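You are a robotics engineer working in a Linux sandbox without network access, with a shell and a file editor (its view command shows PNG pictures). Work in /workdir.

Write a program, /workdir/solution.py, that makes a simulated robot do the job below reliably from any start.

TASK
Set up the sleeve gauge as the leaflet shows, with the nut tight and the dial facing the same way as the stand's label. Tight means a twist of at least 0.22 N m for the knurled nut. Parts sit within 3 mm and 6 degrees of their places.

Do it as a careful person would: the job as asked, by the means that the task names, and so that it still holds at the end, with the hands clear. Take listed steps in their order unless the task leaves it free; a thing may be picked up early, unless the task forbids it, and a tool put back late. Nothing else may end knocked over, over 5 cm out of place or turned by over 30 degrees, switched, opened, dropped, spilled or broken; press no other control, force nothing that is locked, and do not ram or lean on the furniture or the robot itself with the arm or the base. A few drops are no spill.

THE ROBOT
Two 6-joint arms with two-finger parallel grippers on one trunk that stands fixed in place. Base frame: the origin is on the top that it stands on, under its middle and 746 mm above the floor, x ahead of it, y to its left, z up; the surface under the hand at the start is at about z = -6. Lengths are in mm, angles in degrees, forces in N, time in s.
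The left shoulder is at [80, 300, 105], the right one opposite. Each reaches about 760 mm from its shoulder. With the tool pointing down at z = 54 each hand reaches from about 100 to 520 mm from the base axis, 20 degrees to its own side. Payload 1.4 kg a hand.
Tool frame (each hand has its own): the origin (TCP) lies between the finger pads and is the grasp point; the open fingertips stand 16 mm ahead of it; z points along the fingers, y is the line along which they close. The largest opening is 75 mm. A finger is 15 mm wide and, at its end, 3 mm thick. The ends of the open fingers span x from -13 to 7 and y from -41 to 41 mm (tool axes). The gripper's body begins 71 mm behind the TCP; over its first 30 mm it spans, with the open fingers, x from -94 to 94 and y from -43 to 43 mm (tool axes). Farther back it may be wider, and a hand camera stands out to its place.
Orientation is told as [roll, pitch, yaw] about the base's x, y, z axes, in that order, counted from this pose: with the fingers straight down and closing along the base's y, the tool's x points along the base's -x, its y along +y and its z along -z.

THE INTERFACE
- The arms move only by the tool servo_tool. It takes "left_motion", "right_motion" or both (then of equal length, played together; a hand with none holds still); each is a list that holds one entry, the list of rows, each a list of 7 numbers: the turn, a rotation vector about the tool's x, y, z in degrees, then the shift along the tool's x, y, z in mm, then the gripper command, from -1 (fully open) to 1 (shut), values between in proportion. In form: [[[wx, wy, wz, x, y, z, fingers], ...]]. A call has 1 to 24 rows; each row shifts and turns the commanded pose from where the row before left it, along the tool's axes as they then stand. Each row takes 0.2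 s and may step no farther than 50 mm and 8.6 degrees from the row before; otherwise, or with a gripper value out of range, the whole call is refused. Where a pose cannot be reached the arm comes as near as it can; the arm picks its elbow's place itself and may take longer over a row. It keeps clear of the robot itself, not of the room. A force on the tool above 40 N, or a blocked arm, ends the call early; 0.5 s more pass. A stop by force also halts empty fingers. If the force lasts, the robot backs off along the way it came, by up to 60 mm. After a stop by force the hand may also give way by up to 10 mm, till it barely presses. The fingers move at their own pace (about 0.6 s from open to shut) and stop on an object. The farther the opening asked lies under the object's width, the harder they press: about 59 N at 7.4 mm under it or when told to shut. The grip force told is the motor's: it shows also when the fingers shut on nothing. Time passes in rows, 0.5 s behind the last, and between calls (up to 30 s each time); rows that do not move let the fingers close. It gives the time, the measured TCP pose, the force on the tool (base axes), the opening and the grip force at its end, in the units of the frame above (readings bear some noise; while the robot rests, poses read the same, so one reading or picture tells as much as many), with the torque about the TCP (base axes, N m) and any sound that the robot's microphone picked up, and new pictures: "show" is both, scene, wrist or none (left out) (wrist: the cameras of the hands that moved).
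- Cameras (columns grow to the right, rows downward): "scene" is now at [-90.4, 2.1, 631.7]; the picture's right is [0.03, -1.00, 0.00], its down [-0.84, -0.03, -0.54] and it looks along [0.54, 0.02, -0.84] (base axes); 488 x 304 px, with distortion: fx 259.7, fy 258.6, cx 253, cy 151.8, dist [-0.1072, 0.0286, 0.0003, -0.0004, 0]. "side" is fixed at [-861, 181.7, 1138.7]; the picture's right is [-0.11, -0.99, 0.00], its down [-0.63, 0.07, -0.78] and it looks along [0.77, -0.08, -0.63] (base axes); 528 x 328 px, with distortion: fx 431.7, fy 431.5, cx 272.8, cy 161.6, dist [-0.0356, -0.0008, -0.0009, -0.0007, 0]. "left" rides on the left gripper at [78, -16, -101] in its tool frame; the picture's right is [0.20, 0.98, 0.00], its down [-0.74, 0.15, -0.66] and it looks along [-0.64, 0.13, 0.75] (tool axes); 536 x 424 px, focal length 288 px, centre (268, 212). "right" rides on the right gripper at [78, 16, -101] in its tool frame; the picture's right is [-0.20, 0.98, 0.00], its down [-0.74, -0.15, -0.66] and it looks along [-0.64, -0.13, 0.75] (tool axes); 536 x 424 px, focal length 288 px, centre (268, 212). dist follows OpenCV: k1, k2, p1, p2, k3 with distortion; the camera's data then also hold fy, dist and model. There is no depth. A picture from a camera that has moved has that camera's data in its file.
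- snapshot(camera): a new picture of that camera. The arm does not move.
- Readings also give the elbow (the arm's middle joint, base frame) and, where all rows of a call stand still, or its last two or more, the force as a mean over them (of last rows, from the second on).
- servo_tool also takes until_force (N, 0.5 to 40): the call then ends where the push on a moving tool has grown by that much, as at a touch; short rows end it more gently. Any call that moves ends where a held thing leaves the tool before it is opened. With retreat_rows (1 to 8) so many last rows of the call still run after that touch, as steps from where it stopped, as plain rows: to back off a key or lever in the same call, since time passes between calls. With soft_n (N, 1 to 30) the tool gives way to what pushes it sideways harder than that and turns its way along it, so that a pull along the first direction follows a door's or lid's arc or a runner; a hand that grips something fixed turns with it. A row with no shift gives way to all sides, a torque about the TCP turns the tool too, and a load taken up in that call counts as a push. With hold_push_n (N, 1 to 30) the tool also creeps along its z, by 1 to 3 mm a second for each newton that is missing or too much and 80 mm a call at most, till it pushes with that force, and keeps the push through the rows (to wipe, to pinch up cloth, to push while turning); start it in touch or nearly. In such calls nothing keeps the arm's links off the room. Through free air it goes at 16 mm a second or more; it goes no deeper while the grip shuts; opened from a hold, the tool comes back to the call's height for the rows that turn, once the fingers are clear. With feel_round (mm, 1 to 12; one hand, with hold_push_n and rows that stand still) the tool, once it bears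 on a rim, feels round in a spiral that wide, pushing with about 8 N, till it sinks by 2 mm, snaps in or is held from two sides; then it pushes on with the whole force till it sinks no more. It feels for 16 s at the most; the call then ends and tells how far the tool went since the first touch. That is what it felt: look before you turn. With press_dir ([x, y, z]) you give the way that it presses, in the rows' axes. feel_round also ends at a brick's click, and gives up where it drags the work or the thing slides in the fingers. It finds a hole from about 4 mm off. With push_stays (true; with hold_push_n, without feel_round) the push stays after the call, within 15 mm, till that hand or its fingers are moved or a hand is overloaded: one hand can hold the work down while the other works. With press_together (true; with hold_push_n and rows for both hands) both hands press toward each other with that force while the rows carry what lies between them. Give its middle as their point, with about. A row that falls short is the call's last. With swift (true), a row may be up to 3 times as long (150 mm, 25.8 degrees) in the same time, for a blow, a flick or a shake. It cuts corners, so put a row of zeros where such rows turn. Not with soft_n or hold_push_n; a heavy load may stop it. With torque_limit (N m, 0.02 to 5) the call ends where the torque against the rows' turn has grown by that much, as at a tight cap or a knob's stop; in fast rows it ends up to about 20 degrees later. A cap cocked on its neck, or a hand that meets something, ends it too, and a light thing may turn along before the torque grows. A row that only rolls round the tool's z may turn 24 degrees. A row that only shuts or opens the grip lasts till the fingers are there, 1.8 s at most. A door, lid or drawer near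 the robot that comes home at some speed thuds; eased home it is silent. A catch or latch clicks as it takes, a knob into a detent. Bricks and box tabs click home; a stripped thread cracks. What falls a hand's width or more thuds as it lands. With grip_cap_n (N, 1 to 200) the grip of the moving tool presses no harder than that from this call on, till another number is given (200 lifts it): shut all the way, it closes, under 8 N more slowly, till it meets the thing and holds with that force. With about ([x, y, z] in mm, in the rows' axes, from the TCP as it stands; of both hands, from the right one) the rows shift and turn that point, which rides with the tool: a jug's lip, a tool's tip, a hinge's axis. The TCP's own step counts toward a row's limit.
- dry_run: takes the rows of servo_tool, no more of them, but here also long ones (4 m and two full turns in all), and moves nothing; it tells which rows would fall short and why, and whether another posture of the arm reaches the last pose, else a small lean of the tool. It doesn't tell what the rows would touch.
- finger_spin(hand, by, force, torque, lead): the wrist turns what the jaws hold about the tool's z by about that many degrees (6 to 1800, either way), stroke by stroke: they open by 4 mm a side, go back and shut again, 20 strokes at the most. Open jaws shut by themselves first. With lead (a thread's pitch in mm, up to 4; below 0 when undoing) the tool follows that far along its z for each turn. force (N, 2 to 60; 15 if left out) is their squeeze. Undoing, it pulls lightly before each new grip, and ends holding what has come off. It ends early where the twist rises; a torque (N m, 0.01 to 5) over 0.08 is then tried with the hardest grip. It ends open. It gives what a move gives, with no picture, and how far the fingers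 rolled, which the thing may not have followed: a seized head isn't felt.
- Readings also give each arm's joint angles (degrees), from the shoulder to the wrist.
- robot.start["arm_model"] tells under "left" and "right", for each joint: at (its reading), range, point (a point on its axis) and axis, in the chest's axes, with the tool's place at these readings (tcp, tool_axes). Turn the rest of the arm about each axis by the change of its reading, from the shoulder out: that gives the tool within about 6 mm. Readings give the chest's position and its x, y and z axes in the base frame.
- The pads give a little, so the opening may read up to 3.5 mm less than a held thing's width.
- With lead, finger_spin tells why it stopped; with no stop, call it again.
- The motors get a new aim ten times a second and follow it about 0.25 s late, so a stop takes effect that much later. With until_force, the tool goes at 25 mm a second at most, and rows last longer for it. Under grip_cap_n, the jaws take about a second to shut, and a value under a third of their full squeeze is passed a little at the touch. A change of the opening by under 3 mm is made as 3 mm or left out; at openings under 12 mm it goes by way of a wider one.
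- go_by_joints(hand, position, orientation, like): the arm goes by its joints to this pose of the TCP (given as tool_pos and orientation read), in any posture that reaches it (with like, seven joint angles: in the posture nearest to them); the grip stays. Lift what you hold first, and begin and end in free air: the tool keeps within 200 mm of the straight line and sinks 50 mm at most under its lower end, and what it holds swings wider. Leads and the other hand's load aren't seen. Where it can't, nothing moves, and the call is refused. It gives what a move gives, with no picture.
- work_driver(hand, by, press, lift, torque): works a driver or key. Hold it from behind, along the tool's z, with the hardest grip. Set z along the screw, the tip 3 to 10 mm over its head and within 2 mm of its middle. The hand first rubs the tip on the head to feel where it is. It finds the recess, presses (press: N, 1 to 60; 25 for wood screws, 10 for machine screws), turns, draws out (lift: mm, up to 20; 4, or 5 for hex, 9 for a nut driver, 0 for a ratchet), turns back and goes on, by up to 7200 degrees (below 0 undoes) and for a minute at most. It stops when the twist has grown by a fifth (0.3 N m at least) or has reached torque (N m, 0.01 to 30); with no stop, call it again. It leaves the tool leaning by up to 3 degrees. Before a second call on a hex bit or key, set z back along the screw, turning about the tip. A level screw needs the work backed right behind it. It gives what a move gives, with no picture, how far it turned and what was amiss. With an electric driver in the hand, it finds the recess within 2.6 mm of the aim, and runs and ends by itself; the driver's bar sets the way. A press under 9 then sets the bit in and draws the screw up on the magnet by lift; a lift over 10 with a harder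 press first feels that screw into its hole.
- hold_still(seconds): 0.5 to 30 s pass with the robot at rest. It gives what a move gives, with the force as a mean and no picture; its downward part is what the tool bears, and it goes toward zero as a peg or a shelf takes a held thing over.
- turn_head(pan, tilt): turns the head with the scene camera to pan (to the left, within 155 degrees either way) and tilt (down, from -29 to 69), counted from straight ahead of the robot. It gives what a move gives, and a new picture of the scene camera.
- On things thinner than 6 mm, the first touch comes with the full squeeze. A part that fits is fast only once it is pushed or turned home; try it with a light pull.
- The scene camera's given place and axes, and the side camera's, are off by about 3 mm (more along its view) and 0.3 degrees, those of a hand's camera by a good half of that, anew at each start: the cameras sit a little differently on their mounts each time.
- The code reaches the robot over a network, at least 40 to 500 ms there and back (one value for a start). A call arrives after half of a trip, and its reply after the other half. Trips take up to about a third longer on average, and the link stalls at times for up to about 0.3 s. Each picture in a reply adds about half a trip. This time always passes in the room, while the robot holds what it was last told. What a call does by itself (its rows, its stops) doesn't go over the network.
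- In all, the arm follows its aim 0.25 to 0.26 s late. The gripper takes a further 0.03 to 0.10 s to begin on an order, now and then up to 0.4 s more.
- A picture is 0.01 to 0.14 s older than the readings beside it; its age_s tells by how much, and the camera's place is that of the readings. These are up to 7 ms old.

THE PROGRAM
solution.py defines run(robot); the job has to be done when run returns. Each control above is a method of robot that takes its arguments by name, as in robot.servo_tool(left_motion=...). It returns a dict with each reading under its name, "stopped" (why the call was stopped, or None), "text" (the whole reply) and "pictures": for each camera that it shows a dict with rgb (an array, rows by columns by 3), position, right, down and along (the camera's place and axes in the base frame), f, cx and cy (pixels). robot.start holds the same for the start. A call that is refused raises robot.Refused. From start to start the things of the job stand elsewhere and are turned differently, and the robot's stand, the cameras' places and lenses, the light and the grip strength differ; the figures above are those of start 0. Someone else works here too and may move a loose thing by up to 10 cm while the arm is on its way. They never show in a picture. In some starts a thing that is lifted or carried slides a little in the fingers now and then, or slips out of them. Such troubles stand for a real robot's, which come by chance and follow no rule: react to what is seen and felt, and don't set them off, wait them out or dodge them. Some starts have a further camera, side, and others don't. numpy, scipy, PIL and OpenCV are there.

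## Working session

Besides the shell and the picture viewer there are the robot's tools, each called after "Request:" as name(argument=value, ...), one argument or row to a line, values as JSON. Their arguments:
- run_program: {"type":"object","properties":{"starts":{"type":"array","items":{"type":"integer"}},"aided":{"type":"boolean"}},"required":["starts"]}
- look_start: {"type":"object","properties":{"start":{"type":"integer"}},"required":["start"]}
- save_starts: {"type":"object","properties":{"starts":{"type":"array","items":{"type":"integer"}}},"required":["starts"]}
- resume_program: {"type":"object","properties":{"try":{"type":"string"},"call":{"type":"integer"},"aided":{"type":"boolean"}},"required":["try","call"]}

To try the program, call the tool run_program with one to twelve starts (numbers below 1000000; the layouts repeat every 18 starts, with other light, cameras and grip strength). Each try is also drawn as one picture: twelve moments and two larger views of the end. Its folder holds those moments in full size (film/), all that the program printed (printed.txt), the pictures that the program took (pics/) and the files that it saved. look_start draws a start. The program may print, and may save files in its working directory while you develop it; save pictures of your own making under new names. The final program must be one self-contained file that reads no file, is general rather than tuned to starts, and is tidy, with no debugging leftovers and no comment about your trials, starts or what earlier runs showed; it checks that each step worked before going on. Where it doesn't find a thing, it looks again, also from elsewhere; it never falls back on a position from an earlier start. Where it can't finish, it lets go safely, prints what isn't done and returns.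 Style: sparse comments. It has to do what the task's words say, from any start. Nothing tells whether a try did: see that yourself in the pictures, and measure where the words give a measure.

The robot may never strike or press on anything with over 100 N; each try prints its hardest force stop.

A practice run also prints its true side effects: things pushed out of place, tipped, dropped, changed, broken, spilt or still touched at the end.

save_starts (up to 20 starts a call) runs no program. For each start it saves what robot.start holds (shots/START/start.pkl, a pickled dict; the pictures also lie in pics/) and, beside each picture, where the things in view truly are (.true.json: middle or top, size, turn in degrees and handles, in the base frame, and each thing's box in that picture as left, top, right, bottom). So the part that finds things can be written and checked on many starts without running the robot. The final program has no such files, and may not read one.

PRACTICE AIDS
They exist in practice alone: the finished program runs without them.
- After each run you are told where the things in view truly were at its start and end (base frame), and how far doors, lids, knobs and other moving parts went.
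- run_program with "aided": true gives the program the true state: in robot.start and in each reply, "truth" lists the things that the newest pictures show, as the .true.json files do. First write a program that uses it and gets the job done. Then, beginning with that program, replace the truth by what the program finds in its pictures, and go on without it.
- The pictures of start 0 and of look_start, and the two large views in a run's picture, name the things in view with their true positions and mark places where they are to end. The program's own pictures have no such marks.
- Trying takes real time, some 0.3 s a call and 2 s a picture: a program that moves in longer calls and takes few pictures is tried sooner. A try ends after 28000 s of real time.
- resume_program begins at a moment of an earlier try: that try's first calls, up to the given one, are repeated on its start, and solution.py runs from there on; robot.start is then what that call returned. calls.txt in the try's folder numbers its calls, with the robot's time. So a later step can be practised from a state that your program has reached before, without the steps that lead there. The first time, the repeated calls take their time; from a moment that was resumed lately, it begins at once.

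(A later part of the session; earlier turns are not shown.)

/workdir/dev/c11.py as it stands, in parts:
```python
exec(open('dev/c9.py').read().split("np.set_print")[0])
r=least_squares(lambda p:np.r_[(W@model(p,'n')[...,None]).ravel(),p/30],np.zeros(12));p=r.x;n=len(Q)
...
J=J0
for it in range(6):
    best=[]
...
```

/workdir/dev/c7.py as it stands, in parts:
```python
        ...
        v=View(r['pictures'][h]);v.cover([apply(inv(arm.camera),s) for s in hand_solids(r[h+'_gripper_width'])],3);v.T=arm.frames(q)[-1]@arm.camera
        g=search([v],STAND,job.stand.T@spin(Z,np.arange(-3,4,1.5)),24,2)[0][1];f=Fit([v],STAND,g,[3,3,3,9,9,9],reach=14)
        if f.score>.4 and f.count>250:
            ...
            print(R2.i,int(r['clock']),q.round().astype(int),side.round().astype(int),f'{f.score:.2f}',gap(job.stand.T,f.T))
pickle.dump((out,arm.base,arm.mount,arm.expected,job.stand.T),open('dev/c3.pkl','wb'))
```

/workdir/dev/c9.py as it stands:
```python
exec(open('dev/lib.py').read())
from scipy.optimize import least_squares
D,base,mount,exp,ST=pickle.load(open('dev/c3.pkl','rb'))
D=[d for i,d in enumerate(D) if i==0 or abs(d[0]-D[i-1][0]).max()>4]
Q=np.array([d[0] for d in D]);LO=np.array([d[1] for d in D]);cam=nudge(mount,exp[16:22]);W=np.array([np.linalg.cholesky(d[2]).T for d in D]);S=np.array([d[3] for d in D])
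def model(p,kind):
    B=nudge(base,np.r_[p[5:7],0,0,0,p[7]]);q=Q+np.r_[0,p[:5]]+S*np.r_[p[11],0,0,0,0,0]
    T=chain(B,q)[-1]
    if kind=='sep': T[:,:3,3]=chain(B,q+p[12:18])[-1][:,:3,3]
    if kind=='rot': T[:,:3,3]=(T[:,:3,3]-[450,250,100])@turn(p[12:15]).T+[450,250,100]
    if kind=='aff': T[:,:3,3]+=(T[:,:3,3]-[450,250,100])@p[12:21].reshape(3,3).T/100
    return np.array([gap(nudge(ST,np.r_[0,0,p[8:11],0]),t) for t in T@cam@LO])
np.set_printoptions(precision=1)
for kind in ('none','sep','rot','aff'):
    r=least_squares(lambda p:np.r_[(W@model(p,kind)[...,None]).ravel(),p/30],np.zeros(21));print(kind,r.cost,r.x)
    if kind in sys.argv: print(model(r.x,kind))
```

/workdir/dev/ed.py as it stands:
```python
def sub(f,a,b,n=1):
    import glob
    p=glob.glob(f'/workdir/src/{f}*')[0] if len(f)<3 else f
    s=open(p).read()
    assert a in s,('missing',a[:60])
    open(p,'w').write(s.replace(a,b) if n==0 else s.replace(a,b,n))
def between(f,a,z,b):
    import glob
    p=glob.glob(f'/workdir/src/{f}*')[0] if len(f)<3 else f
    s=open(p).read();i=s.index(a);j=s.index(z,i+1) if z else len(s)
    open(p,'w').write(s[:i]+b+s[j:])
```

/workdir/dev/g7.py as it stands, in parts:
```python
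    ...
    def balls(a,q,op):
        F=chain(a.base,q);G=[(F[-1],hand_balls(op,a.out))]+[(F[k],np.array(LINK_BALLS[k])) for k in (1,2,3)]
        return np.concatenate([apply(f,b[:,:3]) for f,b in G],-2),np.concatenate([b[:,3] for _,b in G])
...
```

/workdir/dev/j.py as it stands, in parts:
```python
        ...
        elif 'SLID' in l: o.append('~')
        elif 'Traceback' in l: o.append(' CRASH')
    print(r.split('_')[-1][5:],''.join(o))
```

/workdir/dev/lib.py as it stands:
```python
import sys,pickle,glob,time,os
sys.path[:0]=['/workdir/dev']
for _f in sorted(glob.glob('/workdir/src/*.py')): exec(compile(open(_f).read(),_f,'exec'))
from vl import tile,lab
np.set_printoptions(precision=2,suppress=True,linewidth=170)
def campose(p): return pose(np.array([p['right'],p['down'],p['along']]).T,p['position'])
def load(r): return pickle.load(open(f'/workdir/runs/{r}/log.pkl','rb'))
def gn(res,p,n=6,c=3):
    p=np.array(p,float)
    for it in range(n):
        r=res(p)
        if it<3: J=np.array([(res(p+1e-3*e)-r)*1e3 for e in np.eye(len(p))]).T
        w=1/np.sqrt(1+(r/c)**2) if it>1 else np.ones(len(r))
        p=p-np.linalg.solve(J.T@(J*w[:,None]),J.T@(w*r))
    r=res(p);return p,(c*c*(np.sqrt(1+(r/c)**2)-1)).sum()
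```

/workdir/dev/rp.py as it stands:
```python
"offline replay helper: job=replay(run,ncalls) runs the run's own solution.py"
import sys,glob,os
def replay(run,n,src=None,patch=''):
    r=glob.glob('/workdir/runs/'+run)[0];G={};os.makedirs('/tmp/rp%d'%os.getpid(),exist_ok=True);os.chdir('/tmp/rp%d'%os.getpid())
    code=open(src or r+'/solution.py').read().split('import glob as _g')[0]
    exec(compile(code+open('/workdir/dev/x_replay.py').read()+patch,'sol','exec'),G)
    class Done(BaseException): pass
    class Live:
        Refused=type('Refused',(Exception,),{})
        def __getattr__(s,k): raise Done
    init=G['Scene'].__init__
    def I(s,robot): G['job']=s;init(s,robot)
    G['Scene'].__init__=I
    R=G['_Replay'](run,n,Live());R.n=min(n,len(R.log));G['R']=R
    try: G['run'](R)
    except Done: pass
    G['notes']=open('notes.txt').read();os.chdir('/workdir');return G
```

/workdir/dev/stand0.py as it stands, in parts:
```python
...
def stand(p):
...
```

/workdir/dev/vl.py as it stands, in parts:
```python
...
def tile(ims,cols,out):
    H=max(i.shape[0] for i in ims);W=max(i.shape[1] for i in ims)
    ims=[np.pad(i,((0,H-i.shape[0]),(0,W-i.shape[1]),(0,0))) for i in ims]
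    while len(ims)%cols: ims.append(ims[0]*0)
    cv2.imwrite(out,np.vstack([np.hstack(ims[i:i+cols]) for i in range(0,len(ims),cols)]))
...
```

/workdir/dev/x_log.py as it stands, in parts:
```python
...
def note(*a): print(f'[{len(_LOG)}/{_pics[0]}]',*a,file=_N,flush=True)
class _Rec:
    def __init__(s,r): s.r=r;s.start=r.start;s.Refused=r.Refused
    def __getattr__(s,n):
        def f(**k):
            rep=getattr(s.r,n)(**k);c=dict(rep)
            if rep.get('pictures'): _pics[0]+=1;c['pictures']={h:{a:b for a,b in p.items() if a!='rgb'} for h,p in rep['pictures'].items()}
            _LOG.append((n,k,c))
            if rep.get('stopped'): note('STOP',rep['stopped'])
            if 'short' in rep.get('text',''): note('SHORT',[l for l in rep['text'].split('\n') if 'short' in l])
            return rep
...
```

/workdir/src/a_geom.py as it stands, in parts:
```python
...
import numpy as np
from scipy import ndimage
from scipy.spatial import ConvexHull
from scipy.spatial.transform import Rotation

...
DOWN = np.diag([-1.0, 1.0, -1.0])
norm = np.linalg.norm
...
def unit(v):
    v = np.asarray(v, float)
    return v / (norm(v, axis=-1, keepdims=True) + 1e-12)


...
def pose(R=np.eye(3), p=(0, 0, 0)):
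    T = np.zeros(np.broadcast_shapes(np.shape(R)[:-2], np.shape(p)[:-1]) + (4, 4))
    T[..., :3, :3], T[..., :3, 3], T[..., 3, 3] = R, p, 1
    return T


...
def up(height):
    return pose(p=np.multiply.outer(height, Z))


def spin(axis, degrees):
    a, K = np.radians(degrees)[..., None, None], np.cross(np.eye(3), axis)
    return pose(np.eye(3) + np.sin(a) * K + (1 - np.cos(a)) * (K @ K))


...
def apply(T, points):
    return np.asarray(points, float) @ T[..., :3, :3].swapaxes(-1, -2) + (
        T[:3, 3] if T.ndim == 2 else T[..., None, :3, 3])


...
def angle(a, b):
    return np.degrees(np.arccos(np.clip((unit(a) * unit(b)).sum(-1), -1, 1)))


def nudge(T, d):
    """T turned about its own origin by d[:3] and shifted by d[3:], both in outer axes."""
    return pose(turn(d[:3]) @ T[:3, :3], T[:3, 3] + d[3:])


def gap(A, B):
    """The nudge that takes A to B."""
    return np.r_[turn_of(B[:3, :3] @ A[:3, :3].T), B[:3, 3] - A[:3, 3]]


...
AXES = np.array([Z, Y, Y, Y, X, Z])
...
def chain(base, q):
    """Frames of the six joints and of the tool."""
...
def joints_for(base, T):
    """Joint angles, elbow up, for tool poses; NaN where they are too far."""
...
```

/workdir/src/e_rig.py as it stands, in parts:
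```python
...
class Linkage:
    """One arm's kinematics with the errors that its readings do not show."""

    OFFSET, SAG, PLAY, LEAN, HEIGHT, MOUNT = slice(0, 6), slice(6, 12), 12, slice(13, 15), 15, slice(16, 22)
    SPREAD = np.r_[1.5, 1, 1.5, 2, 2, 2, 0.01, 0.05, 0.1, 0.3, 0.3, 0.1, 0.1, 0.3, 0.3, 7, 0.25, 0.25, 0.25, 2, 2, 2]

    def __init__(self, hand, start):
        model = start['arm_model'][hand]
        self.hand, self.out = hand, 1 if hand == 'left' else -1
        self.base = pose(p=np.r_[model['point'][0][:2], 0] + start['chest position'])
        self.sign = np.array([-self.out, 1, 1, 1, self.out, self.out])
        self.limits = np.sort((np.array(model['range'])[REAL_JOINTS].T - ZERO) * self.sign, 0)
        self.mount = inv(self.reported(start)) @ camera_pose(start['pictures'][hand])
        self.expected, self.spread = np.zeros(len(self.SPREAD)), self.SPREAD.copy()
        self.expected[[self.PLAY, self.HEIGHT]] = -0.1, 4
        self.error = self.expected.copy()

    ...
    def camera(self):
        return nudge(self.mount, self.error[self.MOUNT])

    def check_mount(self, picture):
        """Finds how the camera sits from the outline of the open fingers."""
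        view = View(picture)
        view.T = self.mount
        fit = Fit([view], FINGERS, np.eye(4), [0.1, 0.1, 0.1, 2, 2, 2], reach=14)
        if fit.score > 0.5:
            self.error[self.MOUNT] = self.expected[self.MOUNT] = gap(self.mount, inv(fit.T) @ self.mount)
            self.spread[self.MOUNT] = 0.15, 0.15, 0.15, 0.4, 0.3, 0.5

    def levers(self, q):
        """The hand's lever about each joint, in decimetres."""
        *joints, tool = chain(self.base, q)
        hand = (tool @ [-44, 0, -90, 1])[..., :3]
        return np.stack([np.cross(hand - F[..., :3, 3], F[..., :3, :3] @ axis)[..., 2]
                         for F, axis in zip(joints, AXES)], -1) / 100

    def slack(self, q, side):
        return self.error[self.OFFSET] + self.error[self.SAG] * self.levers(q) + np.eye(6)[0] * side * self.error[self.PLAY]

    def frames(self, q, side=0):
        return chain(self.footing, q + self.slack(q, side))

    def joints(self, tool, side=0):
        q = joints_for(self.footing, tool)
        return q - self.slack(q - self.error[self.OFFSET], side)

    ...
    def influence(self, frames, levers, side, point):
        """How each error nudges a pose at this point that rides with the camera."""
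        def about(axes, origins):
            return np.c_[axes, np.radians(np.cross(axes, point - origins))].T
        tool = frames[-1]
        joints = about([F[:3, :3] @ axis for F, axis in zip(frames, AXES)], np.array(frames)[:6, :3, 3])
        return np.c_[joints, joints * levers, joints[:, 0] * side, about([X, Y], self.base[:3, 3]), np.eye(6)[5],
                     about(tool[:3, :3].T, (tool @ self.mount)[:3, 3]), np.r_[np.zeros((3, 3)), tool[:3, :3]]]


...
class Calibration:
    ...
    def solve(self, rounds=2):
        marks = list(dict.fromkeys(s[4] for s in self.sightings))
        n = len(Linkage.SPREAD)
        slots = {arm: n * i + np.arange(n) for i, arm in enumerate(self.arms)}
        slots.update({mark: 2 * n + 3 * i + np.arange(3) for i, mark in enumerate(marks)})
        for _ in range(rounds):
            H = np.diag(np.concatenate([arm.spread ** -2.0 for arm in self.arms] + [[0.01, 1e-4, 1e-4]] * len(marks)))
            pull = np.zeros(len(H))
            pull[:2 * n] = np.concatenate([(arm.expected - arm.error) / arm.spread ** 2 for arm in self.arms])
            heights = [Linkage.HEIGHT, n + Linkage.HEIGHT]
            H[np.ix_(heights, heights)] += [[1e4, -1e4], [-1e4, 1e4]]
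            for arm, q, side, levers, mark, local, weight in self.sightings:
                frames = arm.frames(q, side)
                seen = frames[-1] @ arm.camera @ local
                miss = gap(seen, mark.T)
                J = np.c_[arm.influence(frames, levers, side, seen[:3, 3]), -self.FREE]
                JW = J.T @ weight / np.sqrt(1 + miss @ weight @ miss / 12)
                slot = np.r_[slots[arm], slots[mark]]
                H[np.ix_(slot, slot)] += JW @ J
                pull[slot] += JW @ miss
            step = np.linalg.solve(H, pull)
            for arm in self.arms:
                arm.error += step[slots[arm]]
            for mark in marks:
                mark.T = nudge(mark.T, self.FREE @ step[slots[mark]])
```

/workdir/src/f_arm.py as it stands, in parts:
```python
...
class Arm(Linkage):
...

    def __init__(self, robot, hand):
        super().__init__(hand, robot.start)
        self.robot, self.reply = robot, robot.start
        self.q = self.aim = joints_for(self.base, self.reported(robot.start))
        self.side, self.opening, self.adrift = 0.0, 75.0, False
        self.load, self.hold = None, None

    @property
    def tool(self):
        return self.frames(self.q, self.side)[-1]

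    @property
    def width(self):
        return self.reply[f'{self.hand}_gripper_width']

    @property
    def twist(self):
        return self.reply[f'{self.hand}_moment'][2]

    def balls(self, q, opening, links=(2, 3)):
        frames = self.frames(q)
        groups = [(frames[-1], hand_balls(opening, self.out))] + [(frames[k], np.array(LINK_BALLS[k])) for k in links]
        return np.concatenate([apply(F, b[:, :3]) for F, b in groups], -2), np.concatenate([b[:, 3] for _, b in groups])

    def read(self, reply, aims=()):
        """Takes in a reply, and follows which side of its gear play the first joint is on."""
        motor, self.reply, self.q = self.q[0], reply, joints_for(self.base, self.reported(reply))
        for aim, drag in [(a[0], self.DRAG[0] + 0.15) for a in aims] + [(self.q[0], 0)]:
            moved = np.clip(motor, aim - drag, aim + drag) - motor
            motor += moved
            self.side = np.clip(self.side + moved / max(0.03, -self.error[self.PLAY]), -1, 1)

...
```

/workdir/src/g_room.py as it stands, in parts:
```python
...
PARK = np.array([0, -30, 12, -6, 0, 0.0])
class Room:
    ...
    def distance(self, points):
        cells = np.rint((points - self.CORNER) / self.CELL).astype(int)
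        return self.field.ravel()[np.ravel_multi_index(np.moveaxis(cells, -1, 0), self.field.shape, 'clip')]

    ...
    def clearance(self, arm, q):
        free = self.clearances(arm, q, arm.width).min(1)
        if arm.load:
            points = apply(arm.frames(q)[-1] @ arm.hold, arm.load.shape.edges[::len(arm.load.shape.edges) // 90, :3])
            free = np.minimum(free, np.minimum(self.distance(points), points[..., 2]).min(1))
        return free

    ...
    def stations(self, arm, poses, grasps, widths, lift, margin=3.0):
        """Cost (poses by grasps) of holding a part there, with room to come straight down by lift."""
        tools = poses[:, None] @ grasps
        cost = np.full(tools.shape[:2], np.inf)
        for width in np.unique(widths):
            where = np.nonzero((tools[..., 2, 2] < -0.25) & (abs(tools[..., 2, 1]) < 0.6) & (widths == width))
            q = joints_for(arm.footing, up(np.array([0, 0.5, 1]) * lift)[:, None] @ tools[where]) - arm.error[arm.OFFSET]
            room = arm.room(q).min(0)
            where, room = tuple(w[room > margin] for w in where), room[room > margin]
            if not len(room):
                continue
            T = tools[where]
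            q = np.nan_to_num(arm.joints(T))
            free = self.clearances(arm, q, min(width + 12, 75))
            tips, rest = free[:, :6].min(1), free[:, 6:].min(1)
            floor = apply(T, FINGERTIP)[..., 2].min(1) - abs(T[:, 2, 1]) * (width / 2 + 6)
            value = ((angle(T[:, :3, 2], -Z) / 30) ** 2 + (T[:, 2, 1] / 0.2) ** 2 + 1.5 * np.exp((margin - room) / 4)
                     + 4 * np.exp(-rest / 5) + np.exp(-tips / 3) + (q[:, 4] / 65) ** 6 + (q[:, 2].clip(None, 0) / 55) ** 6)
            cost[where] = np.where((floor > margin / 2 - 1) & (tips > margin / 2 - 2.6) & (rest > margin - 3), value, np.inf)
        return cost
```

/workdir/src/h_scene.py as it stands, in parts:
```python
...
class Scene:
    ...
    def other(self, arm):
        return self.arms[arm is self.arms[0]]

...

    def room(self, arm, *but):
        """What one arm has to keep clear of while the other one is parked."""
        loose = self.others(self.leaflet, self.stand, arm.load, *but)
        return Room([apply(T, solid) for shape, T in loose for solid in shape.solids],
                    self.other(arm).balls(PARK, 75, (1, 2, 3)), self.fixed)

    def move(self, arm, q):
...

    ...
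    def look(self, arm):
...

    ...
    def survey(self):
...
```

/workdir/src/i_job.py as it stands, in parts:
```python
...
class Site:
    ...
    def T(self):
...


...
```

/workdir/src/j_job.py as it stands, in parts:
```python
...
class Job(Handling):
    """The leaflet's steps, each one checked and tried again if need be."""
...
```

```bash
cd /workdir && export OMP_NUM_THREADS=1; cp dev/c3.pkl dev/c3_11.pkl; sed -i 's/for it in range(6)/print(n,round(r.cost),p.round(1))\nfor it in range(2)/' dev/c11.py; for x in "017_start0 1" "018_start3 1" "018_start14 0"; do python dev/c7.py $x > /tmp/o; python dev/c11.py; done
```

```text
16 105 [-0.2 -0.2 -4.3 -1.9  2.7 -0.6  0.3 10.9 -1.5 11.5 -9.3 -0.1]
[(66, 'F5rx', 'h1q5', [-1.17, 1.41]), (66, 'dq5', 'h1q5', [-1.17, 1.41]), (66, 'F5rx', 'h2q5', [-0.61, 0.26]), (66, 'dq5', 'h2q5', [-0.61, 0.26])]
[(37, 'F5ry', 'h1q6', [-0.08, -0.32]), (39, 'F4ry', 'h1q6', [-0.06, -0.27]), (39, 'dq4', 'h1q6', [-0.06, -0.27]), (40, 'dq3', 'h1q6', [-0.06, -0.23])]
11 78 [ 1.1 -0.1  2.9 -0.4 -1.   0.3 -0.8  6.1  0.5 -2.4  2.5 -0.1]
[(49, 'Wy', 'h2q5', [-5.33, 11.07]), (49, 'Wy', 'h3q5', [-3.68, 4.95]), (50, 'Wy', 'h4q5', [-2.86, 2.65]), (50, 'Wy', 'h1q5', [-9.43, 25.83])]
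[(33, 'toolry', 'h4q4', [-0.53, -0.34]), (33, 'toolry', 'h8q1', [0.46, 0.25]), (34, 'toolry', 'h6q4', [-0.34, -0.44]), (34, 'toolry', 'h3q4', [-0.65, -0.3])]
13 178 [-0.3 -0.3  0.1  2.3 -1.7  1.1  0.4  5.2  0.4  5.1  0.1 -0.1]
[(74, 'toolry', 'h8q2', [1.04, 0.35]), (77, 'toolz', 'loz', [-1.73]), (77, 'F5z', 'loz', [1.73]), (81, 'dq5', 'h2q5', [-0.59, 0.11])]
[(56, 'F5z', 'loz', [1.12]), (56, 'toolz', 'loz', [-1.12]), (57, 'F5z', 'q1', [-4.64]), (57, 'toolz', 'q1', [4.64])]
```

```bash
cd /workdir && cp dev/c3_11.pkl dev/c3.pkl; cat > dev/c13.py <<'E'
exec(open('dev/c9.py').read().split("def model")[0])
np.set_printoptions(precision=1)
def jac(q):
    *F,T=chain(base,q);A=np.stack([f[:,:3,:3]@a for f,a in zip(F,AXES)],-1);O=np.stack([f[:,:3,3] for f in F],-1)
    return np.concatenate([A,np.radians(np.cross(A,T[:,:3,3:]-O,axis=1))],1)
def model(p,kind):
    B=up(p[0])@base;q=Q+p[1:7]+S*np.r_[p[7],0,0,0,0,0];c=np.r_[p[15:17],0,p[11:14]]
    if kind[0]=='J': d=np.linalg.solve(jac(Q),np.tile(c,(len(Q),1))[...,None])[...,0]
    if kind[0]=='K': d=np.linalg.solve(jac(q),np.tile(c,(len(Q),1))[...,None])[...,0]
    if kind[0]=='I': d=joints_for(B,np.array([nudge(t,c) for t in chain(B,q)[-1]]))-q
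    if kind[0]=='D':
        J=jac(Q)*np.r_[[3]*3,1,1,1][:,None];d=np.linalg.solve(J.swapaxes(1,2)@J+np.eye(6)*(p[17]/10)**2,(J.swapaxes(1,2)@(c*np.r_[[3]*3,1,1,1]))[...,None])[...,0]
    if kind[1]=='m': d=d*np.minimum(1,p[14]/abs(d).max(1))[:,None]
    if kind[1]=='n': d=d*np.minimum(1,1.3*p[14]/norm(d,axis=1))[:,None]
    if kind[1]=='c': d=d.clip(-p[14],p[14])
    return np.array([gap(nudge(ST,np.r_[0,0,p[8:11],0]),t) for t in chain(B,q+d)[-1]@cam@LO])
best=None
for kind in [a+b for a in 'JKID' for b in 'mnc']:
    p0=np.r_[9,0,0,0,8,-1,2,-.1,-3,24,-20,33,0,0,8,0,0,1]
    r=least_squares(lambda p:np.r_[(W@model(p,kind)[...,None]).ravel(),(p-p0)/10],p0);print(kind,round(r.cost),r.x)
    if best is None or r.cost<best[0]: best=r.cost,model(r.x,kind)
print(best[1].T)
E
OMP_NUM_THREADS=1 python dev/c13.py
```

```text
Jm 345 [  3.7   1.3   0.5  -1.1   9.   -1.1   1.2  -0.1  -2.   28.2 -12.7  35.7   6.   -0.7   9.4   0.1  -0.1   1. ]
Jn 355 [  3.9   1.    0.5  -0.9   8.8  -1.    1.3  -0.1  -2.3  29.3 -14.9  37.5   5.5   0.1  10.1   0.1  -0.1   1. ]
Jc 915 [  4.8  -0.4  -0.2  -0.5   8.3  -1.4   1.6   0.   -3.4   5.7 -27.4  13.5   1.3  -4.5   2.8   0.6   0.2   1. ]
Km 399 [  7.   -0.1   0.9  -1.3   8.4  -1.5   1.2  -0.1  -3.4  26.9 -22.7  33.4   6.8  -4.2   8.9   0.1   0.4   1. ]
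Kn 382 [  6.1   0.4   0.8  -1.1   8.2  -1.4   1.3  -0.1  -2.9  30.4 -19.1  35.9   7.1  -2.6  10.2   0.2   0.5   1. ]
Kc 952 [  5.2  -0.3  -0.1  -0.6   8.2  -1.5   1.6   0.   -3.2   8.1 -25.6  14.3   2.6  -5.4   3.    0.6   0.3   1. ]
Im 314 [  4.9   0.4   0.5  -0.3   8.   -1.3   1.2  -0.1  -2.9  28.6 -17.9  36.1   8.8  -2.   10.8  -0.1   0.3   1. ]
In 292 [  4.7   1.    0.4  -0.1   7.8  -1.2   1.2  -0.1  -2.3  30.8 -14.8  37.4   7.8  -1.2  11.2  -0.1   0.3   1. ]
Ic 977 [ 1.8  3.3 -0.1 -0.9  8.6 -1.3  1.6  0.   0.3 12.2 -3.1 11.8  1.8 -4.4  2.3  0.3  0.3  1. ]
Dm 345 [  4.6   1.4   0.6  -1.1   9.   -1.1   1.2  -0.1  -1.8  28.9 -11.6  35.9   5.7  -1.6   9.4   0.1  -0.1   0. ]
Dn 357 [  3.9  -0.8   0.5  -0.9   8.8  -1.    1.3  -0.1  -4.   25.5 -27.5  37.4   5.4   0.1  10.1   0.1  -0.1  -0.1]
Dc 916 [  4.8   0.3  -0.2  -0.5   8.3  -1.4   1.6   0.   -2.7   7.3 -22.6  13.5   1.2  -4.5   2.8   0.6   0.2   0.6]
[[ -0.6  -0.4  -0.5  -0.3   0.3  -0.2  -0.5  -0.5  -1.2  -0.6  -0.2  -0.6  -0.1  -0.2  -0.4  -0.4  -0.1  -0.3  -0.6  -0.3  -0.4  -0.7  -0.8  -0.8]
 [ -0.7   0.5  -0.5  -0.1   0.7   0.1  -0.    0.3   0.4   0.3  -0.4  -0.2  -0.3  -0.2   0.2   0.   -0.1   0.2   0.4   0.4  -0.2   0.1  -0.1  -0.3]
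 [  0.8  -0.4   0.5  -0.1  -0.2  -0.3   0.3  -0.2   0.6  -0.7   0.5   0.1   0.1   0.1   0.3  -0.3  -0.2   0.1  -0.3  -0.3  -0.4  -0.5  -0.5  -0.3]
 [  9.5  -1.2   0.7   1.4   0.1  -0.5  -1.1  -1.6   1.2  -0.8  -0.1  -2.3   0.6   0.3  -0.1  -0.2   0.7  -0.1   0.3  -0.3  -1.5   0.3   0.5   1.6]
 [ -1.5  -0.    0.    0.8   3.4  -0.4  -0.3  -0.2  -1.2   0.8   0.8  -2.1  -0.9   0.8   1.7  -1.   -0.4   0.2  -0.3   0.8  -0.4  -1.7  -1.   -1.9]
 [-10.4  -2.   -0.7  -0.1  -0.4   0.5   0.    1.3  -1.   -0.3   1.7   1.9   0.4   0.4  -0.1   1.2  -0.8  -0.1   2.5   0.2  -0.   -0.7  -0.5  -0.6]]
```

```bash
cd /workdir
cat > dev/x_cal.py <<'E'
def trial(robot):
    s=Job(robot);s.survey();rng=np.random.default_rng(1)
    arm=max(s.arms,key=lambda a:abs(a.error[3]));s.move(s.other(arm),PARK);room=s.room(arm);n=60000
    az,tilt,roll,d=rng.uniform((0,0,0,190),(360,60,360,330),(n,4)).T
    T=spin(Z,az)@spin(Y,tilt)@spin(Z,roll)@pose(DOWN);sight=apply(T,[unit([-0.45,0.1*arm.out,0.9])])[:,0]
    T[:,:3,3]=s.stand.T[:3,3]-sight*d[:,None]-(T@arm.camera)[:,:3,3];q=arm.joints(T);q=q[(arm.room(q)>4)&(angle(sight,-Z)<55)]
    q=q[room.clearance(arm,q)>25];c,r=arm.balls(q,75);q=q[(np.minimum(room.distance(c),c[...,2])-r)[:,:47].min(1)>45]
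    for k in range(45):
        want=-62+k*2;cost=abs(q[:,2]-want)+norm(q-arm.q,axis=1)/100+rng.uniform(0,6,len(q))+10*(norm(q-arm.q,axis=1)<15)
        try: s.move(arm,q[cost.argmin()]);s.look(arm)
        except Setback as e: note(e)
E
dev/b x_cal
```

```text
(no output)
```

Request:
run_program(
  starts=[11,8],
  aided=true,
)

```text
start 11: the program ran to its end; ended at 263 s after 139 calls; force stops 0; side effects: none; picture: runs/020_start11/film.png
truly, at the start (base frame, mm): vee block middle [465.0, 389.0, 6.0], turned 173.0 degrees; test sleeve middle [565.0, 328.0, 20.0], turned -179.0 degrees; brass spacer middle [636.0, 161.0, 19.0], turned -14.0 degrees; gauge arm middle [233.0, 115.0, -3.0], turned 145.0 degrees; thick washer middle [230.0, -54.0, 16.0], turned -150.0 degrees; dial gauge middle [571.0, 63.0, 0.0], turned -53.0 degrees; knurled nut middle [462.0, 19.0, 0.0], turned 137.0 degrees; dial holder middle [264.0, -34.0, 6.0], turned -150.0 degrees; leaflet middle [669.0, -91.0, 124.0], turned -149.0 degrees; sleeve rest middle [565.0, 328.0, 2.0], turned -179.0 degrees
truly, at the end (base frame, mm): vee block middle [465.0, 389.0, 6.0], turned 173.0 degrees; test sleeve middle [565.0, 328.0, 20.0], turned -179.0 degrees; brass spacer middle [636.0, 161.0, 19.0], turned -14.0 degrees; gauge arm middle [233.0, 115.0, -3.0], turned 145.0 degrees; thick washer middle [230.0, -54.0, 16.0], turned -150.0 degrees; dial gauge middle [571.0, 63.0, 0.0], turned -53.0 degrees; knurled nut middle [462.0, 19.0, 0.0], turned 137.0 degrees; sleeve rest middle [565.0, 328.0, 2.0], turned -179.0 degrees; dial holder middle [264.0, -34.0, 6.0], turned -150.0 degrees; leaflet middle [669.0, -91.0, 124.0], turned -149.0 degrees

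start 8: the program ran to its end; ended at 252 s after 140 calls; force stops 0; side effects: none; picture: runs/020_start8/film.png
truly, at the start (base frame, mm): vee block middle [123.0, 172.0, 11.0], turned 137.0 degrees; test sleeve middle [197.0, 337.0, 25.0], turned -112.0 degrees; brass spacer middle [322.0, 205.0, 23.0], turned 82.0 degrees; gauge arm middle [188.0, -125.0, 2.0], turned -62.0 degrees; thick washer middle [475.0, -200.0, 21.0], turned -60.0 degrees; dial gauge middle [289.0, -193.0, 5.0], turned -123.0 degrees; knurled nut middle [167.0, 6.0, 5.0], turned 68.0 degrees; dial holder middle [455.0, -166.0, 11.0], turned -60.0 degrees; sleeve rest middle [197.0, 337.0, 7.0], turned -112.0 degrees; leaflet middle [600.0, 135.0, 128.0], turned -68.0 degrees
truly, at the end (base frame, mm): vee block middle [123.0, 172.0, 11.0], turned 137.0 degrees; test sleeve middle [197.0, 337.0, 25.0], turned -112.0 degrees; brass spacer middle [322.0, 205.0, 23.0], turned 82.0 degrees; gauge arm middle [188.0, -125.0, 2.0], turned -62.0 degrees; thick washer middle [475.0, -200.0, 21.0], turned -60.0 degrees; dial gauge middle [289.0, -193.0, 5.0], turned -123.0 degrees; knurled nut middle [167.0, 6.0, 5.0], turned 68.0 degrees; sleeve rest middle [197.0, 337.0, 7.0], turned -112.0 degrees; dial holder middle [455.0, -166.0, 11.0], turned -60.0 degrees; leaflet middle [600.0, 135.0, 128.0], turned -68.0 degrees
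```

```bash
cd /workdir && export OMP_NUM_THREADS=1; sed -i "s#open('dev/c3.pkl','wb')#open('dev/c3_'+sys.argv[1]+'.pkl','wb')#; s/,24,2)\[0\]/,36,2)[0]/" dev/c7.py; sed -i "s#open('dev/c3.pkl','rb')#open('dev/c3_'+sys.argv[1]+'.pkl','rb')#" dev/c9.py
python dev/c7.py 020_start11 0 | wc -l & python dev/c7.py 020_start8 1 | wc -l; wait
cat > dev/c14.py <<'E'
exec(open('dev/c13.py').read().split("def model(p,kind):\n    B=up")[0])
L,st,_=load(sys.argv[1]);a=Linkage('left' if base[1,3]>0 else 'right',st);lev=a.levers(Q)
def gaps(M,T): return np.c_[np.degrees(Rotation.from_matrix(T[:,:3,:3]@M[:3,:3].T).as_rotvec()),T[:,:3,3]-M[:3,3]]
def model(p,kind):
    B=nudge(base,np.r_[p[15:17],0,0,0,p[0]]);q=Q+p[1:7]+S*np.r_[p[7],0,0,0,0,0]+lev*p[18:24];c=np.r_[0,0,0,p[11:14]]
    if kind[0]=='J': d=np.linalg.solve(jac(Q),np.tile(c,(len(Q),1))[...,None])[...,0]
    if kind[0]=='K': d=np.linalg.solve(jac(q),np.tile(c,(len(Q),1))[...,None])[...,0]
    if kind[0] in 'IC':
        d=np.linalg.solve(jac(q),np.tile(c,(len(Q),1))[...,None])[...,0]
    if kind[0]=='I':
        T=pose(p=c[3:])@chain(B,q)[-1];e=joints_for(B,T)-q;d=np.where(np.isnan(e).any(1)[:,None],d,e)
    if kind[0]=='D':
        J=jac(Q)*np.r_[[3]*3,1,1,1][:,None];d=np.linalg.solve(J.swapaxes(1,2)@J+np.eye(6)*(p[17]/10)**2,(J.swapaxes(1,2)@(c*np.r_[[3]*3,1,1,1]))[...,None])[...,0]
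    s=np.ones(len(Q))
    if kind[1]=='m': s=np.minimum(1,p[14]/abs(d).max(1))
    if kind[1]=='n': s=np.minimum(1,1.3*p[14]/norm(d,axis=1))
    if kind[1]=='t': x=norm(d,axis=1)/1.3/p[14];s=np.tanh(x)/x
    model.s=s
    T=pose(p=s[:,None]*c[3:])@chain(B,q)[-1] if kind[0]=='C' else chain(B,q+d*s[:,None])[-1]
    return gaps(nudge(ST,np.r_[0,0,p[8:11],0]),T@cam@LO)
best=None
for kind in sys.argv[2].split(','):
    p0=np.r_[[9,0,0,0,8,-1,2,-.1,-3,24,-20,33,0,0,9,0,0,3] if '11' in sys.argv[1] else [5,0,0,0,-4,-1,-1,-.1,0,-12,0,-18,0,0,9,0,0,3],np.zeros(6)]
    r=least_squares(lambda p:np.r_[(W@model(p,kind)[...,None]).ravel(),(p-p0)/np.r_[[10]*18,[.3]*6]],p0,loss='soft_l1',f_scale=3);print(kind,round(r.cost),r.x)
    if best is None or r.cost<best[0]: best=r.cost,model(r.x,kind),model.s
print(len(Q),np.median(abs(best[1]),0),abs(best[1]).max(0));print(best[2]);print(Q[:,2].round().astype(int))
E
python dev/c14.py 020_start11 C0,Cm,Cn,J0,Jm,Jn,Jt,Km,Kn,Im,In,D0,Dm > /tmp/o1 & python dev/c14.py 020_start8 C0,Cm,Cn,J0,Jm,Jn,Jt,Km,Kn,Im,In,D0,Dm > /tmp/o2; wait; cat /tmp/o1 /tmp/o2
```

```text
50
53
C0 1790 [ -1.9   0.7   1.1 -14.6  14.   -1.    2.3  -0.1  -1.3  28.5 -20.3  28.5   0.3 -10.9   9.    0.6   1.1   3.    0.   -0.    2.9  -4.   -0.6   0. ]
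Cm 350 [ -1.9  -0.1   1.3  -2.2   8.4  -1.3   1.2  -0.1  -3.2  23.4 -16.5  33.   11.7   5.5  10.4   0.3  -0.2   3.    0.   -0.2   0.6  -0.5   0.8   0. ]
Cn 365 [ -2.4  -0.3   1.4  -1.8   8.2  -1.3   1.3  -0.1  -3.3  26.3 -17.4  36.3  12.    6.8  11.8   0.2  -0.3   3.    0.   -0.2   0.6  -0.5   0.7   0. ]
J0 1257 [-3.   1.3  2.  -1.1  8.1 -1.2  1.7 -0.1 -1.3 44.  -6.  55.1  7.1 12.9  9.   0.6 -1.1  3.   0.  -0.4  0.7 -0.9  1.   0. ]
Jm 394 [-0.7  0.6  1.2  0.2  7.5 -1.   1.  -0.1 -2.5 22.6 -9.6 34.5 12.2  7.9 11.4  0.2 -1.   3.  -0.  -0.1  0.3  0.   1.   0. ]
Jn 411 [-0.8  0.7  1.1  0.8  7.2 -1.   1.1 -0.1 -2.4 24.9 -8.5 37.  12.   9.4 12.6  0.2 -1.1  3.  -0.  -0.2  0.2  0.   1.   0. ]
Jt 582 [  4.6  -0.7   1.3  -0.3   7.5  -1.    1.1  -0.1  -3.8  26.5 -18.   50.3  17.1   4.3  13.6   0.3  -1.    3.    0.   -0.1   0.4   0.1   0.8   0. ]
Km 335 [  3.    0.8   1.3  -1.6   8.1  -1.6   1.1  -0.1  -2.5  24.1 -11.2  31.7  10.6   2.5   9.5   0.5  -0.1   3.    0.   -0.2   0.5  -0.    1.1   0. ]
Kn 345 [  3.5   0.7   1.5  -1.2   7.8  -1.6   1.2  -0.1  -2.4  26.9 -11.   34.6  10.8   3.5  10.8   0.5  -0.2   3.    0.   -0.2   0.4  -0.    1.2   0. ]
Im 306 [  1.8   0.8   0.9  -1.1   8.1  -1.3   1.   -0.1  -2.4  21.8 -11.9  29.3  10.5   2.3   9.4   0.3  -0.1   3.    0.   -0.1   0.4  -0.1   0.8   0. ]
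In 300 [  2.    0.8   0.9  -0.6   7.8  -1.3   1.1  -0.1  -2.4  23.8 -11.8  31.4  10.5   3.   10.4   0.2  -0.2   3.   -0.   -0.1   0.3  -0.2   0.8   0. ]
D0 1257 [-3.   1.2  2.  -1.1  8.1 -1.2  1.7 -0.1 -1.5 43.8 -7.  55.1  7.1 12.8  9.   0.6 -1.1  0.   0.  -0.4  0.7 -0.9  1.   0. ]
Dm 394 [-0.7  0.6  1.2  0.2  7.5 -1.   1.  -0.1 -2.6 22.5 -9.9 34.5 12.2  7.9 11.4  0.2 -1.   0.   0.  -0.1  0.3  0.   1.   0. ]
53 [0.1 0.1 0.3 0.5 0.3 0.5] [ 0.4  0.7  0.7  9.4  1.6 10.8]
[1.  1.  0.7 1.  1.  1.  0.6 0.9 0.7 0.6 0.5 0.6 0.5 0.6 0.6 0.7 0.6 0.6 0.6 0.6 0.6 0.6 0.6 0.7 0.7 0.8 0.7 0.9 0.9 0.8 1.  1.  1.  1.  0.9 1.  1.  1.  1.  1.  1.  1.
 1.  1.  1.  1.  1.  1.  1.  1.  1.  1.  1. ]
[ 11  -9  20   6   1  -7 -30   1 -34 -34 -33 -34 -34 -36 -35 -34 -33 -35 -35 -35 -34 -35 -34 -32 -30 -29 -27 -24 -23 -21 -18 -16 -14 -12 -11  -9  -6  -4  -2  -1   1   3
   6   8   9  11  14  16  18  19  22  24  26]
C0 69 [  6.4   0.5   0.1   0.5  -4.8  -1.   -1.5  -0.1  -0.7 -12.3   0.6 -17.7  -0.6   1.4   9.    0.2  -1.1   3.    0.    0.2   0.    0.3   0.6   0. ]
Cm 69 [  6.4   0.5   0.1   0.5  -4.8  -1.   -1.5  -0.1  -0.7 -12.3   0.6 -17.7  -0.6   1.4   9.    0.2  -1.1   3.    0.    0.2   0.    0.3   0.6   0. ]
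Cn 69 [  6.4   0.5   0.1   0.5  -4.8  -1.   -1.5  -0.1  -0.7 -12.3   0.6 -17.7  -0.6   1.4   9.    0.2  -1.1   3.    0.    0.2   0.    0.3   0.6   0. ]
J0 65 [  5.9   0.6  -0.1   0.6  -4.7  -1.1  -1.6  -0.1  -0.7  -9.4   4.2 -13.7   3.    2.1   9.    0.2  -1.1   3.    0.    0.2  -0.    0.4   0.7   0. ]
Jm 65 [  5.9   0.6  -0.1   0.6  -4.7  -1.1  -1.6  -0.1  -0.7  -9.4   4.2 -13.7   3.    2.1   9.    0.2  -1.1   3.    0.    0.2  -0.    0.4   0.7   0. ]
Jn 65 [  5.9   0.6  -0.1   0.6  -4.7  -1.1  -1.6  -0.1  -0.7  -9.4   4.2 -13.7   3.    2.1   9.    0.2  -1.1   3.    0.    0.2  -0.    0.4   0.7   0. ]
Jt 61 [ 10.4   0.8  -0.1   0.8  -4.8  -1.2  -1.6  -0.1  -0.5 -11.1   1.7 -15.2   0.2  -2.4   9.8   0.2  -1.1   3.   -0.    0.2  -0.1   0.4   0.6   0. ]
Km 69 [ 12.7  -0.1  -0.1   0.4  -4.7  -1.   -1.5  -0.1  -1.3  -7.7   8.7 -16.5  10.8  -4.6   9.    0.   -1.1   3.    0.    0.2   0.    0.3   0.6   0. ]
Kn 69 [ 12.7  -0.1  -0.1   0.4  -4.7  -1.   -1.5  -0.1  -1.3  -7.7   8.7 -16.5  10.8  -4.6   9.    0.   -1.1   3.    0.    0.2   0.    0.3   0.6   0. ]
Im 69 [  6.4   0.5   0.1   0.5  -4.8  -1.   -1.5  -0.1  -0.7 -12.3   0.6 -17.7  -0.6   1.4   9.    0.2  -1.1   3.    0.    0.2   0.    0.3   0.6   0. ]
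In 69 [  6.4   0.5   0.1   0.5  -4.8  -1.   -1.5  -0.1  -0.7 -12.3   0.6 -17.7  -0.6   1.4   9.    0.2  -1.1   3.    0.    0.2   0.    0.3   0.6   0. ]
D0 65 [ 11.8   0.8   0.    0.5  -4.8  -1.1  -1.5  -0.1  -0.4  -7.9   6.3 -11.1   4.2  -4.3   9.    0.3  -1.2   3.2   0.    0.2   0.    0.4   0.7   0. ]
Dm 65 [ 11.8   0.8   0.    0.5  -4.8  -1.1  -1.5  -0.1  -0.4  -7.9   6.3 -11.1   4.2  -4.3   9.    0.3  -1.2   3.2   0.    0.2   0.    0.4   0.7   0. ]
49 [0.1 0.1 0.1 0.2 0.2 0.2] [0.2 0.5 0.2 0.9 0.4 1. ]
[0.9 0.9 1.  0.9 0.9 0.9 1.  0.9 0.9 1.  0.9 0.9 1.  0.9 0.9 0.9 0.9 1.  0.9 0.9 0.9 0.9 0.9 0.9 1.  1.  1.  1.  0.9 0.9 1.  1.  0.9 0.9 1.  0.9 0.9 0.9 1.  1.  1.  1.
 1.  0.9 1.  0.9 0.9 1.  0.9]
[ -9  14  21 -21 -26 -26 -25 -27 -27 -26 -26 -26 -26 -26 -26 -26 -25 -26 -28 -27 -27 -25 -24 -24 -22 -20 -19 -16 -15 -13 -10  -9  -6  -5  -2   0   2   4   6   7  10  12
  14  15  17  20  21  23  26]
```

```bash
cd /workdir && cat > /tmp/e.py <<'E'
import sys;sys.path.insert(0,'dev')
from ed import *
between('e',"    OFFSET, SAG","    def __init__",'''    OFFSET, SHIFT, SAG, PLAY = slice(0, 6), slice(6, 9), slice(9, 15), 15
    LEAN, HEIGHT, MOUNT = slice(16, 18), 18, slice(19, 25)
    SPREAD = np.r_[1, 1, 1, 3, 2, 3, [30] * 3, 0.01, 0.1, 0.15, 0.3, 0.3, 0.1, 0.1, 0.3, 0.5, 7, [0.25] * 3, [2] * 3]
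    WORKING = np.array([0, 25, -10, -15, 0, 0.0])

''')
sub('e',"self.expected[[self.PLAY, self.HEIGHT]] = -0.1, 4","self.expected[[self.SAG.start + 4, self.PLAY, self.HEIGHT]] = 0.5, -0.1, 4")
sub('e',"    def check_mount(",'''    @property
    def prior(self):
        """Precision of the expected errors; offsets and shift nearly cancel at the fingertips."""
        frames = chain(self.base, self.WORKING)
        tip = self.influence(frames, 0, 0, frames[-1][:3, 3])[3:]
        tip[:, self.SHIFT.stop:] = 0
        return np.diag(self.spread ** -2.0) + tip.T @ tip / 16

    def check_mount(''')
between('e',"    def frames(","    def room(",'''    def share(self, frames):
        """How much of the shift holds: it fades where it would bend the elbow by over ten degrees."""
        upper, fore = ((frames[k + 1] - frames[k])[..., :3, 3] for k in (1, 2))
        bend = np.degrees(abs((upper + fore) @ self.error[self.SHIFT]) / norm(np.cross(upper, fore), axis=-1))
        return 10 / np.fmax(bend, 10)[..., None]

    def frames(self, q, side=0):
        frames = chain(self.footing, q + self.slack(q, side))
        return pose(p=self.share(frames) * self.error[self.SHIFT]) @ frames

    def joints(self, tool, side=0, rounds=6):
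        share = 1
        for _ in range(rounds):
            q = joints_for(self.footing, pose(p=-share * self.error[self.SHIFT]) @ tool)
            share, before = self.share(chain(self.base, q)), share
            if np.allclose(share, before, atol=0.003):
                break
        return q - self.slack(q - self.error[self.OFFSET], side)

''')
sub('e',"""        return np.c_[joints, joints * levers, joints[:, 0] * side, about([X, Y], self.base[:3, 3]), np.eye(6)[5],
                     about(tool[:3, :3].T, (tool @ self.mount)[:3, 3]), np.r_[np.zeros((3, 3)), tool[:3, :3]]]""",
"""        slide = np.eye(6)[:, 3:]
        return np.c_[joints, slide * self.share(frames), joints * levers, joints[:, 0] * side,
                     about([X, Y], self.base[:3, 3]), slide[:, 2],
                     about(tool[:3, :3].T, (tool @ self.mount)[:3, 3]), slide @ tool[:3, :3]]""")
sub('e',"H = np.diag(np.concatenate([arm.spread ** -2.0 for arm in self.arms] + [[0.01, 1e-4, 1e-4]] * len(marks)))","H = block_diag(*[arm.prior for arm in self.arms], *[np.diag([0.01, 1e-4, 1e-4])] * len(marks))")
sub('e',"[(arm.expected - arm.error) / arm.spread ** 2 for arm in self.arms]","[arm.prior @ (arm.expected - arm.error) for arm in self.arms]")
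sub('a',"from scipy import ndimage\n","from scipy import ndimage\nfrom scipy.linalg import block_diag\n")
sub('g',"q = joints_for(arm.footing, up(np.array([0, 0.5, 1]) * lift)[:, None] @ tools[where]) - arm.error[arm.OFFSET]","q = arm.rough_joints(up(np.array([0, 0.5, 1]) * lift)[:, None] @ tools[where])")
sub('e',"    def joints(self, tool, side=0, rounds=6):\n        share = 1\n        for _ in range(rounds):","""    def rough_joints(self, tool):
        return joints_for(pose(p=self.error[self.SHIFT]) @ self.footing, tool) - self.error[self.OFFSET]

    def joints(self, tool, side=0):
        share = 1
        for _ in range(6):""")
E
python /tmp/e.py; cat dev/x_replay.py
cat > dev/c12.py <<'E'
"survey replay with the current source: calibration residuals and scene error against truth"
from rp import *
os.system('cat src/*.py dev/x_log.py > /tmp/cur%d.py'%os.getpid())
for run_ in sys.argv[1:]:
    G=replay(run_,33,'/tmp/cur%d.py'%os.getpid());globals().update(G)
    if 'Traceback' in notes: print(notes[-600:])
    tr={t['name']:t['centre'] for t in R.start['truth']}
    for a in job.arms:
        m=np.array([gap(a.frames(q,s)[-1]@a.camera@lo,mk.T) for b,q,s,_,mk,lo,w in job.calibration.sightings if b is a and mk is job.stand.mark])
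        print(run_,a.hand,a.error[:9],len(m),np.median(abs(m),0))
    print('   ',a.error[18].round(1),15-tr['vee block'][2],[(np.array(tr[n][:2])-t.T[:2,3]).round().astype(int).tolist() if t.T is not None else None for n,t in (('vee block',job.vee),('brass spacer',job.spacer),('knurled nut',job.nut),('dial holder',job.holder),('test sleeve',job.sleeve)) if n in tr])
E
export OMP_NUM_THREADS=1;(python dev/c12.py 018_start{2,3,8} 017_start0 > /tmp/o1 & python dev/c12.py 018_start{11,13,14} 017_start1 >/tmp/o2; wait; cat /tmp/o1 /tmp/o2)
```

```text
import glob as _g
class _Replay:
    def __init__(s,run,n,live=None):
        r=_g.glob('/workdir/runs/'+run)[0];s.log,s.start,_=pickle.load(open(r+'/log.pkl','rb'));s.n=n;s.i=0;s.live=live
        s.Refused=live.Refused if live else type('Refused',(Exception,),{})
        s.P=iter([f for f in sorted(_g.glob(r+'/pics/*.png'),key=lambda f:int(f.split('/')[-1].split('_')[0])) if '/000_' not in f])
    def __getattr__(s,name):
        def f(**k):
            if s.i>=s.n: return getattr(s.live,name)(**k)
            n,kk,rep=s.log[s.i];s.i+=1
            assert n==name and set(k)==set(kk),('replay differs',s.i)
            for p in (rep.get('pictures') or {}).values(): p['rgb']=cv2.imread(next(s.P))[:,:,::-1]
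            return rep
        return f
018_start2 left [-0.1  0.2 -0.   0.9 -1.   1.4  4.2  3.7  0.4] 2 [0.1 0.2 0.  0.3 0.2 0.5]
018_start2 right [ 0.5  0.2 -0.1 -1.4 -1.6 -3.9 -7.  -0.7  1.3] 2 [0.2 0.1 0.  0.3 0.3 0.3]
    3.5 4.0 [[-1, -1], [-1, -1], [-2, 0], [-1, 1], [-1, -1]]
018_start3 left [-0.4 -0.1  0.9 -0.3  0.1 -0.4  2.9  1.2  3.1] 2 [0.1 0.  0.1 0.2 0.1 0.3]
018_start3 right [ 0.4  0.3  0.8  2.2 -0.1 -1.  12.2 -2.5  4.4] 2 [0.3 0.1 0.2 0.7 0.3 0.8]
    6.8 7.0 [[0, -3], [-4, -1], [0, -1], [-2, 0], [-1, -2]]
018_start8 left [-0.3  0.6 -0.5 -1.8  0.2  2.7 -9.1  2.9  1.9] 2 [0.1 0.3 0.  0.6 0.1 0.5]
018_start8 right [  0.6  -0.5  -0.2  -3.6  -1.4  -1.6 -16.   -0.9   0.6] 2 [0.1 0.1 0.  0.3 0.1 0.3]
    3.8 4.0 [[-1, 0], [-1, 0], [-1, 1], [-2, 0], [0, -1]]
017_start0 left [-0.6  0.3 -0.1 -0.7  2.3 -0.4 -3.4 -3.9  1. ] 2 [0.1 0.2 0.1 0.6 0.3 0.8]
017_start0 right [  0.7  -0.1  -0.2  -3.5  -2.    2.2 -15.4   3.8   2.6] 2 [0.1 0.1 0.  0.4 0.2 0.4]
    5.5 6.0 [[-1, 2], [0, 1], [0, 1], [-1, 2], [-1, 0]]
018_start11 left [ 0.1  0.2  1.2  6.5 -2.   0.1 46.1  7.1  2.7] 4 [0.1 0.5 0.4 4.5 0.7 3.6]
018_start11 right [-1.3  0.4  0.  -0.3  0.5 -2.8 -0.7  4.2  3.3] 2 [0.1 0.1 0.1 0.1 0.2 0.4]
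    7.2 9.0 [[-17, 1], [-14, 7], [-12, 2], [-9, -3], [-17, 4]]
018_start13 left [-0.3  0.8 -0.2  2.3 -1.2 -1.1  9.   4.2  1.4] 2 [0.2 0.3 0.1 0.3 0.1 0.5]
018_start13 right [ 0.6  0.3 -0.9 -0.8 -1.4  4.  -7.5  3.7 -0.7] 2 [0.1 0.3 0.1 0.5 0.1 0.3]
    2.9 5.0 [[-1, -1], [-1, 0], [-1, 1], [0, 0], [-1, -1]]
018_start14 left [0. 0. 0. 0. 0. 0. 0. 0. 0.] 0 nan
018_start14 right [0. 0. 0. 0. 0. 0. 0. 0. 0.] 0 nan
    4.0 0.0 [None, None, None, None, None]
017_start1 left [ 0.2  0.4  0.2 -0.9 -0.7  5.1 -2.8  4.9  4.3] 3 [0.2 0.4 0.1 0.2 0.1 0.4]
017_start1 right [ 0.1 -0.1  0.  -0.9 -0.6  0.5 -3.7  1.4  1.3] 2 [0.1 0.  0.1 0.1 0.1 0.4]
    6.7 9.0 [[0, -1], [-1, -1], [0, -1], [0, 0], [0, -1]]
numpy/_core/fromnumeric.py:3860: RuntimeWarning: Mean of empty slice.
  return _methods._mean(a, axis=axis, dtype=dtype,
numpy/_core/_methods.py:144: RuntimeWarning: invalid value encountered in scalar divide
  ret = ret.dtype.type(ret / rcount)
```

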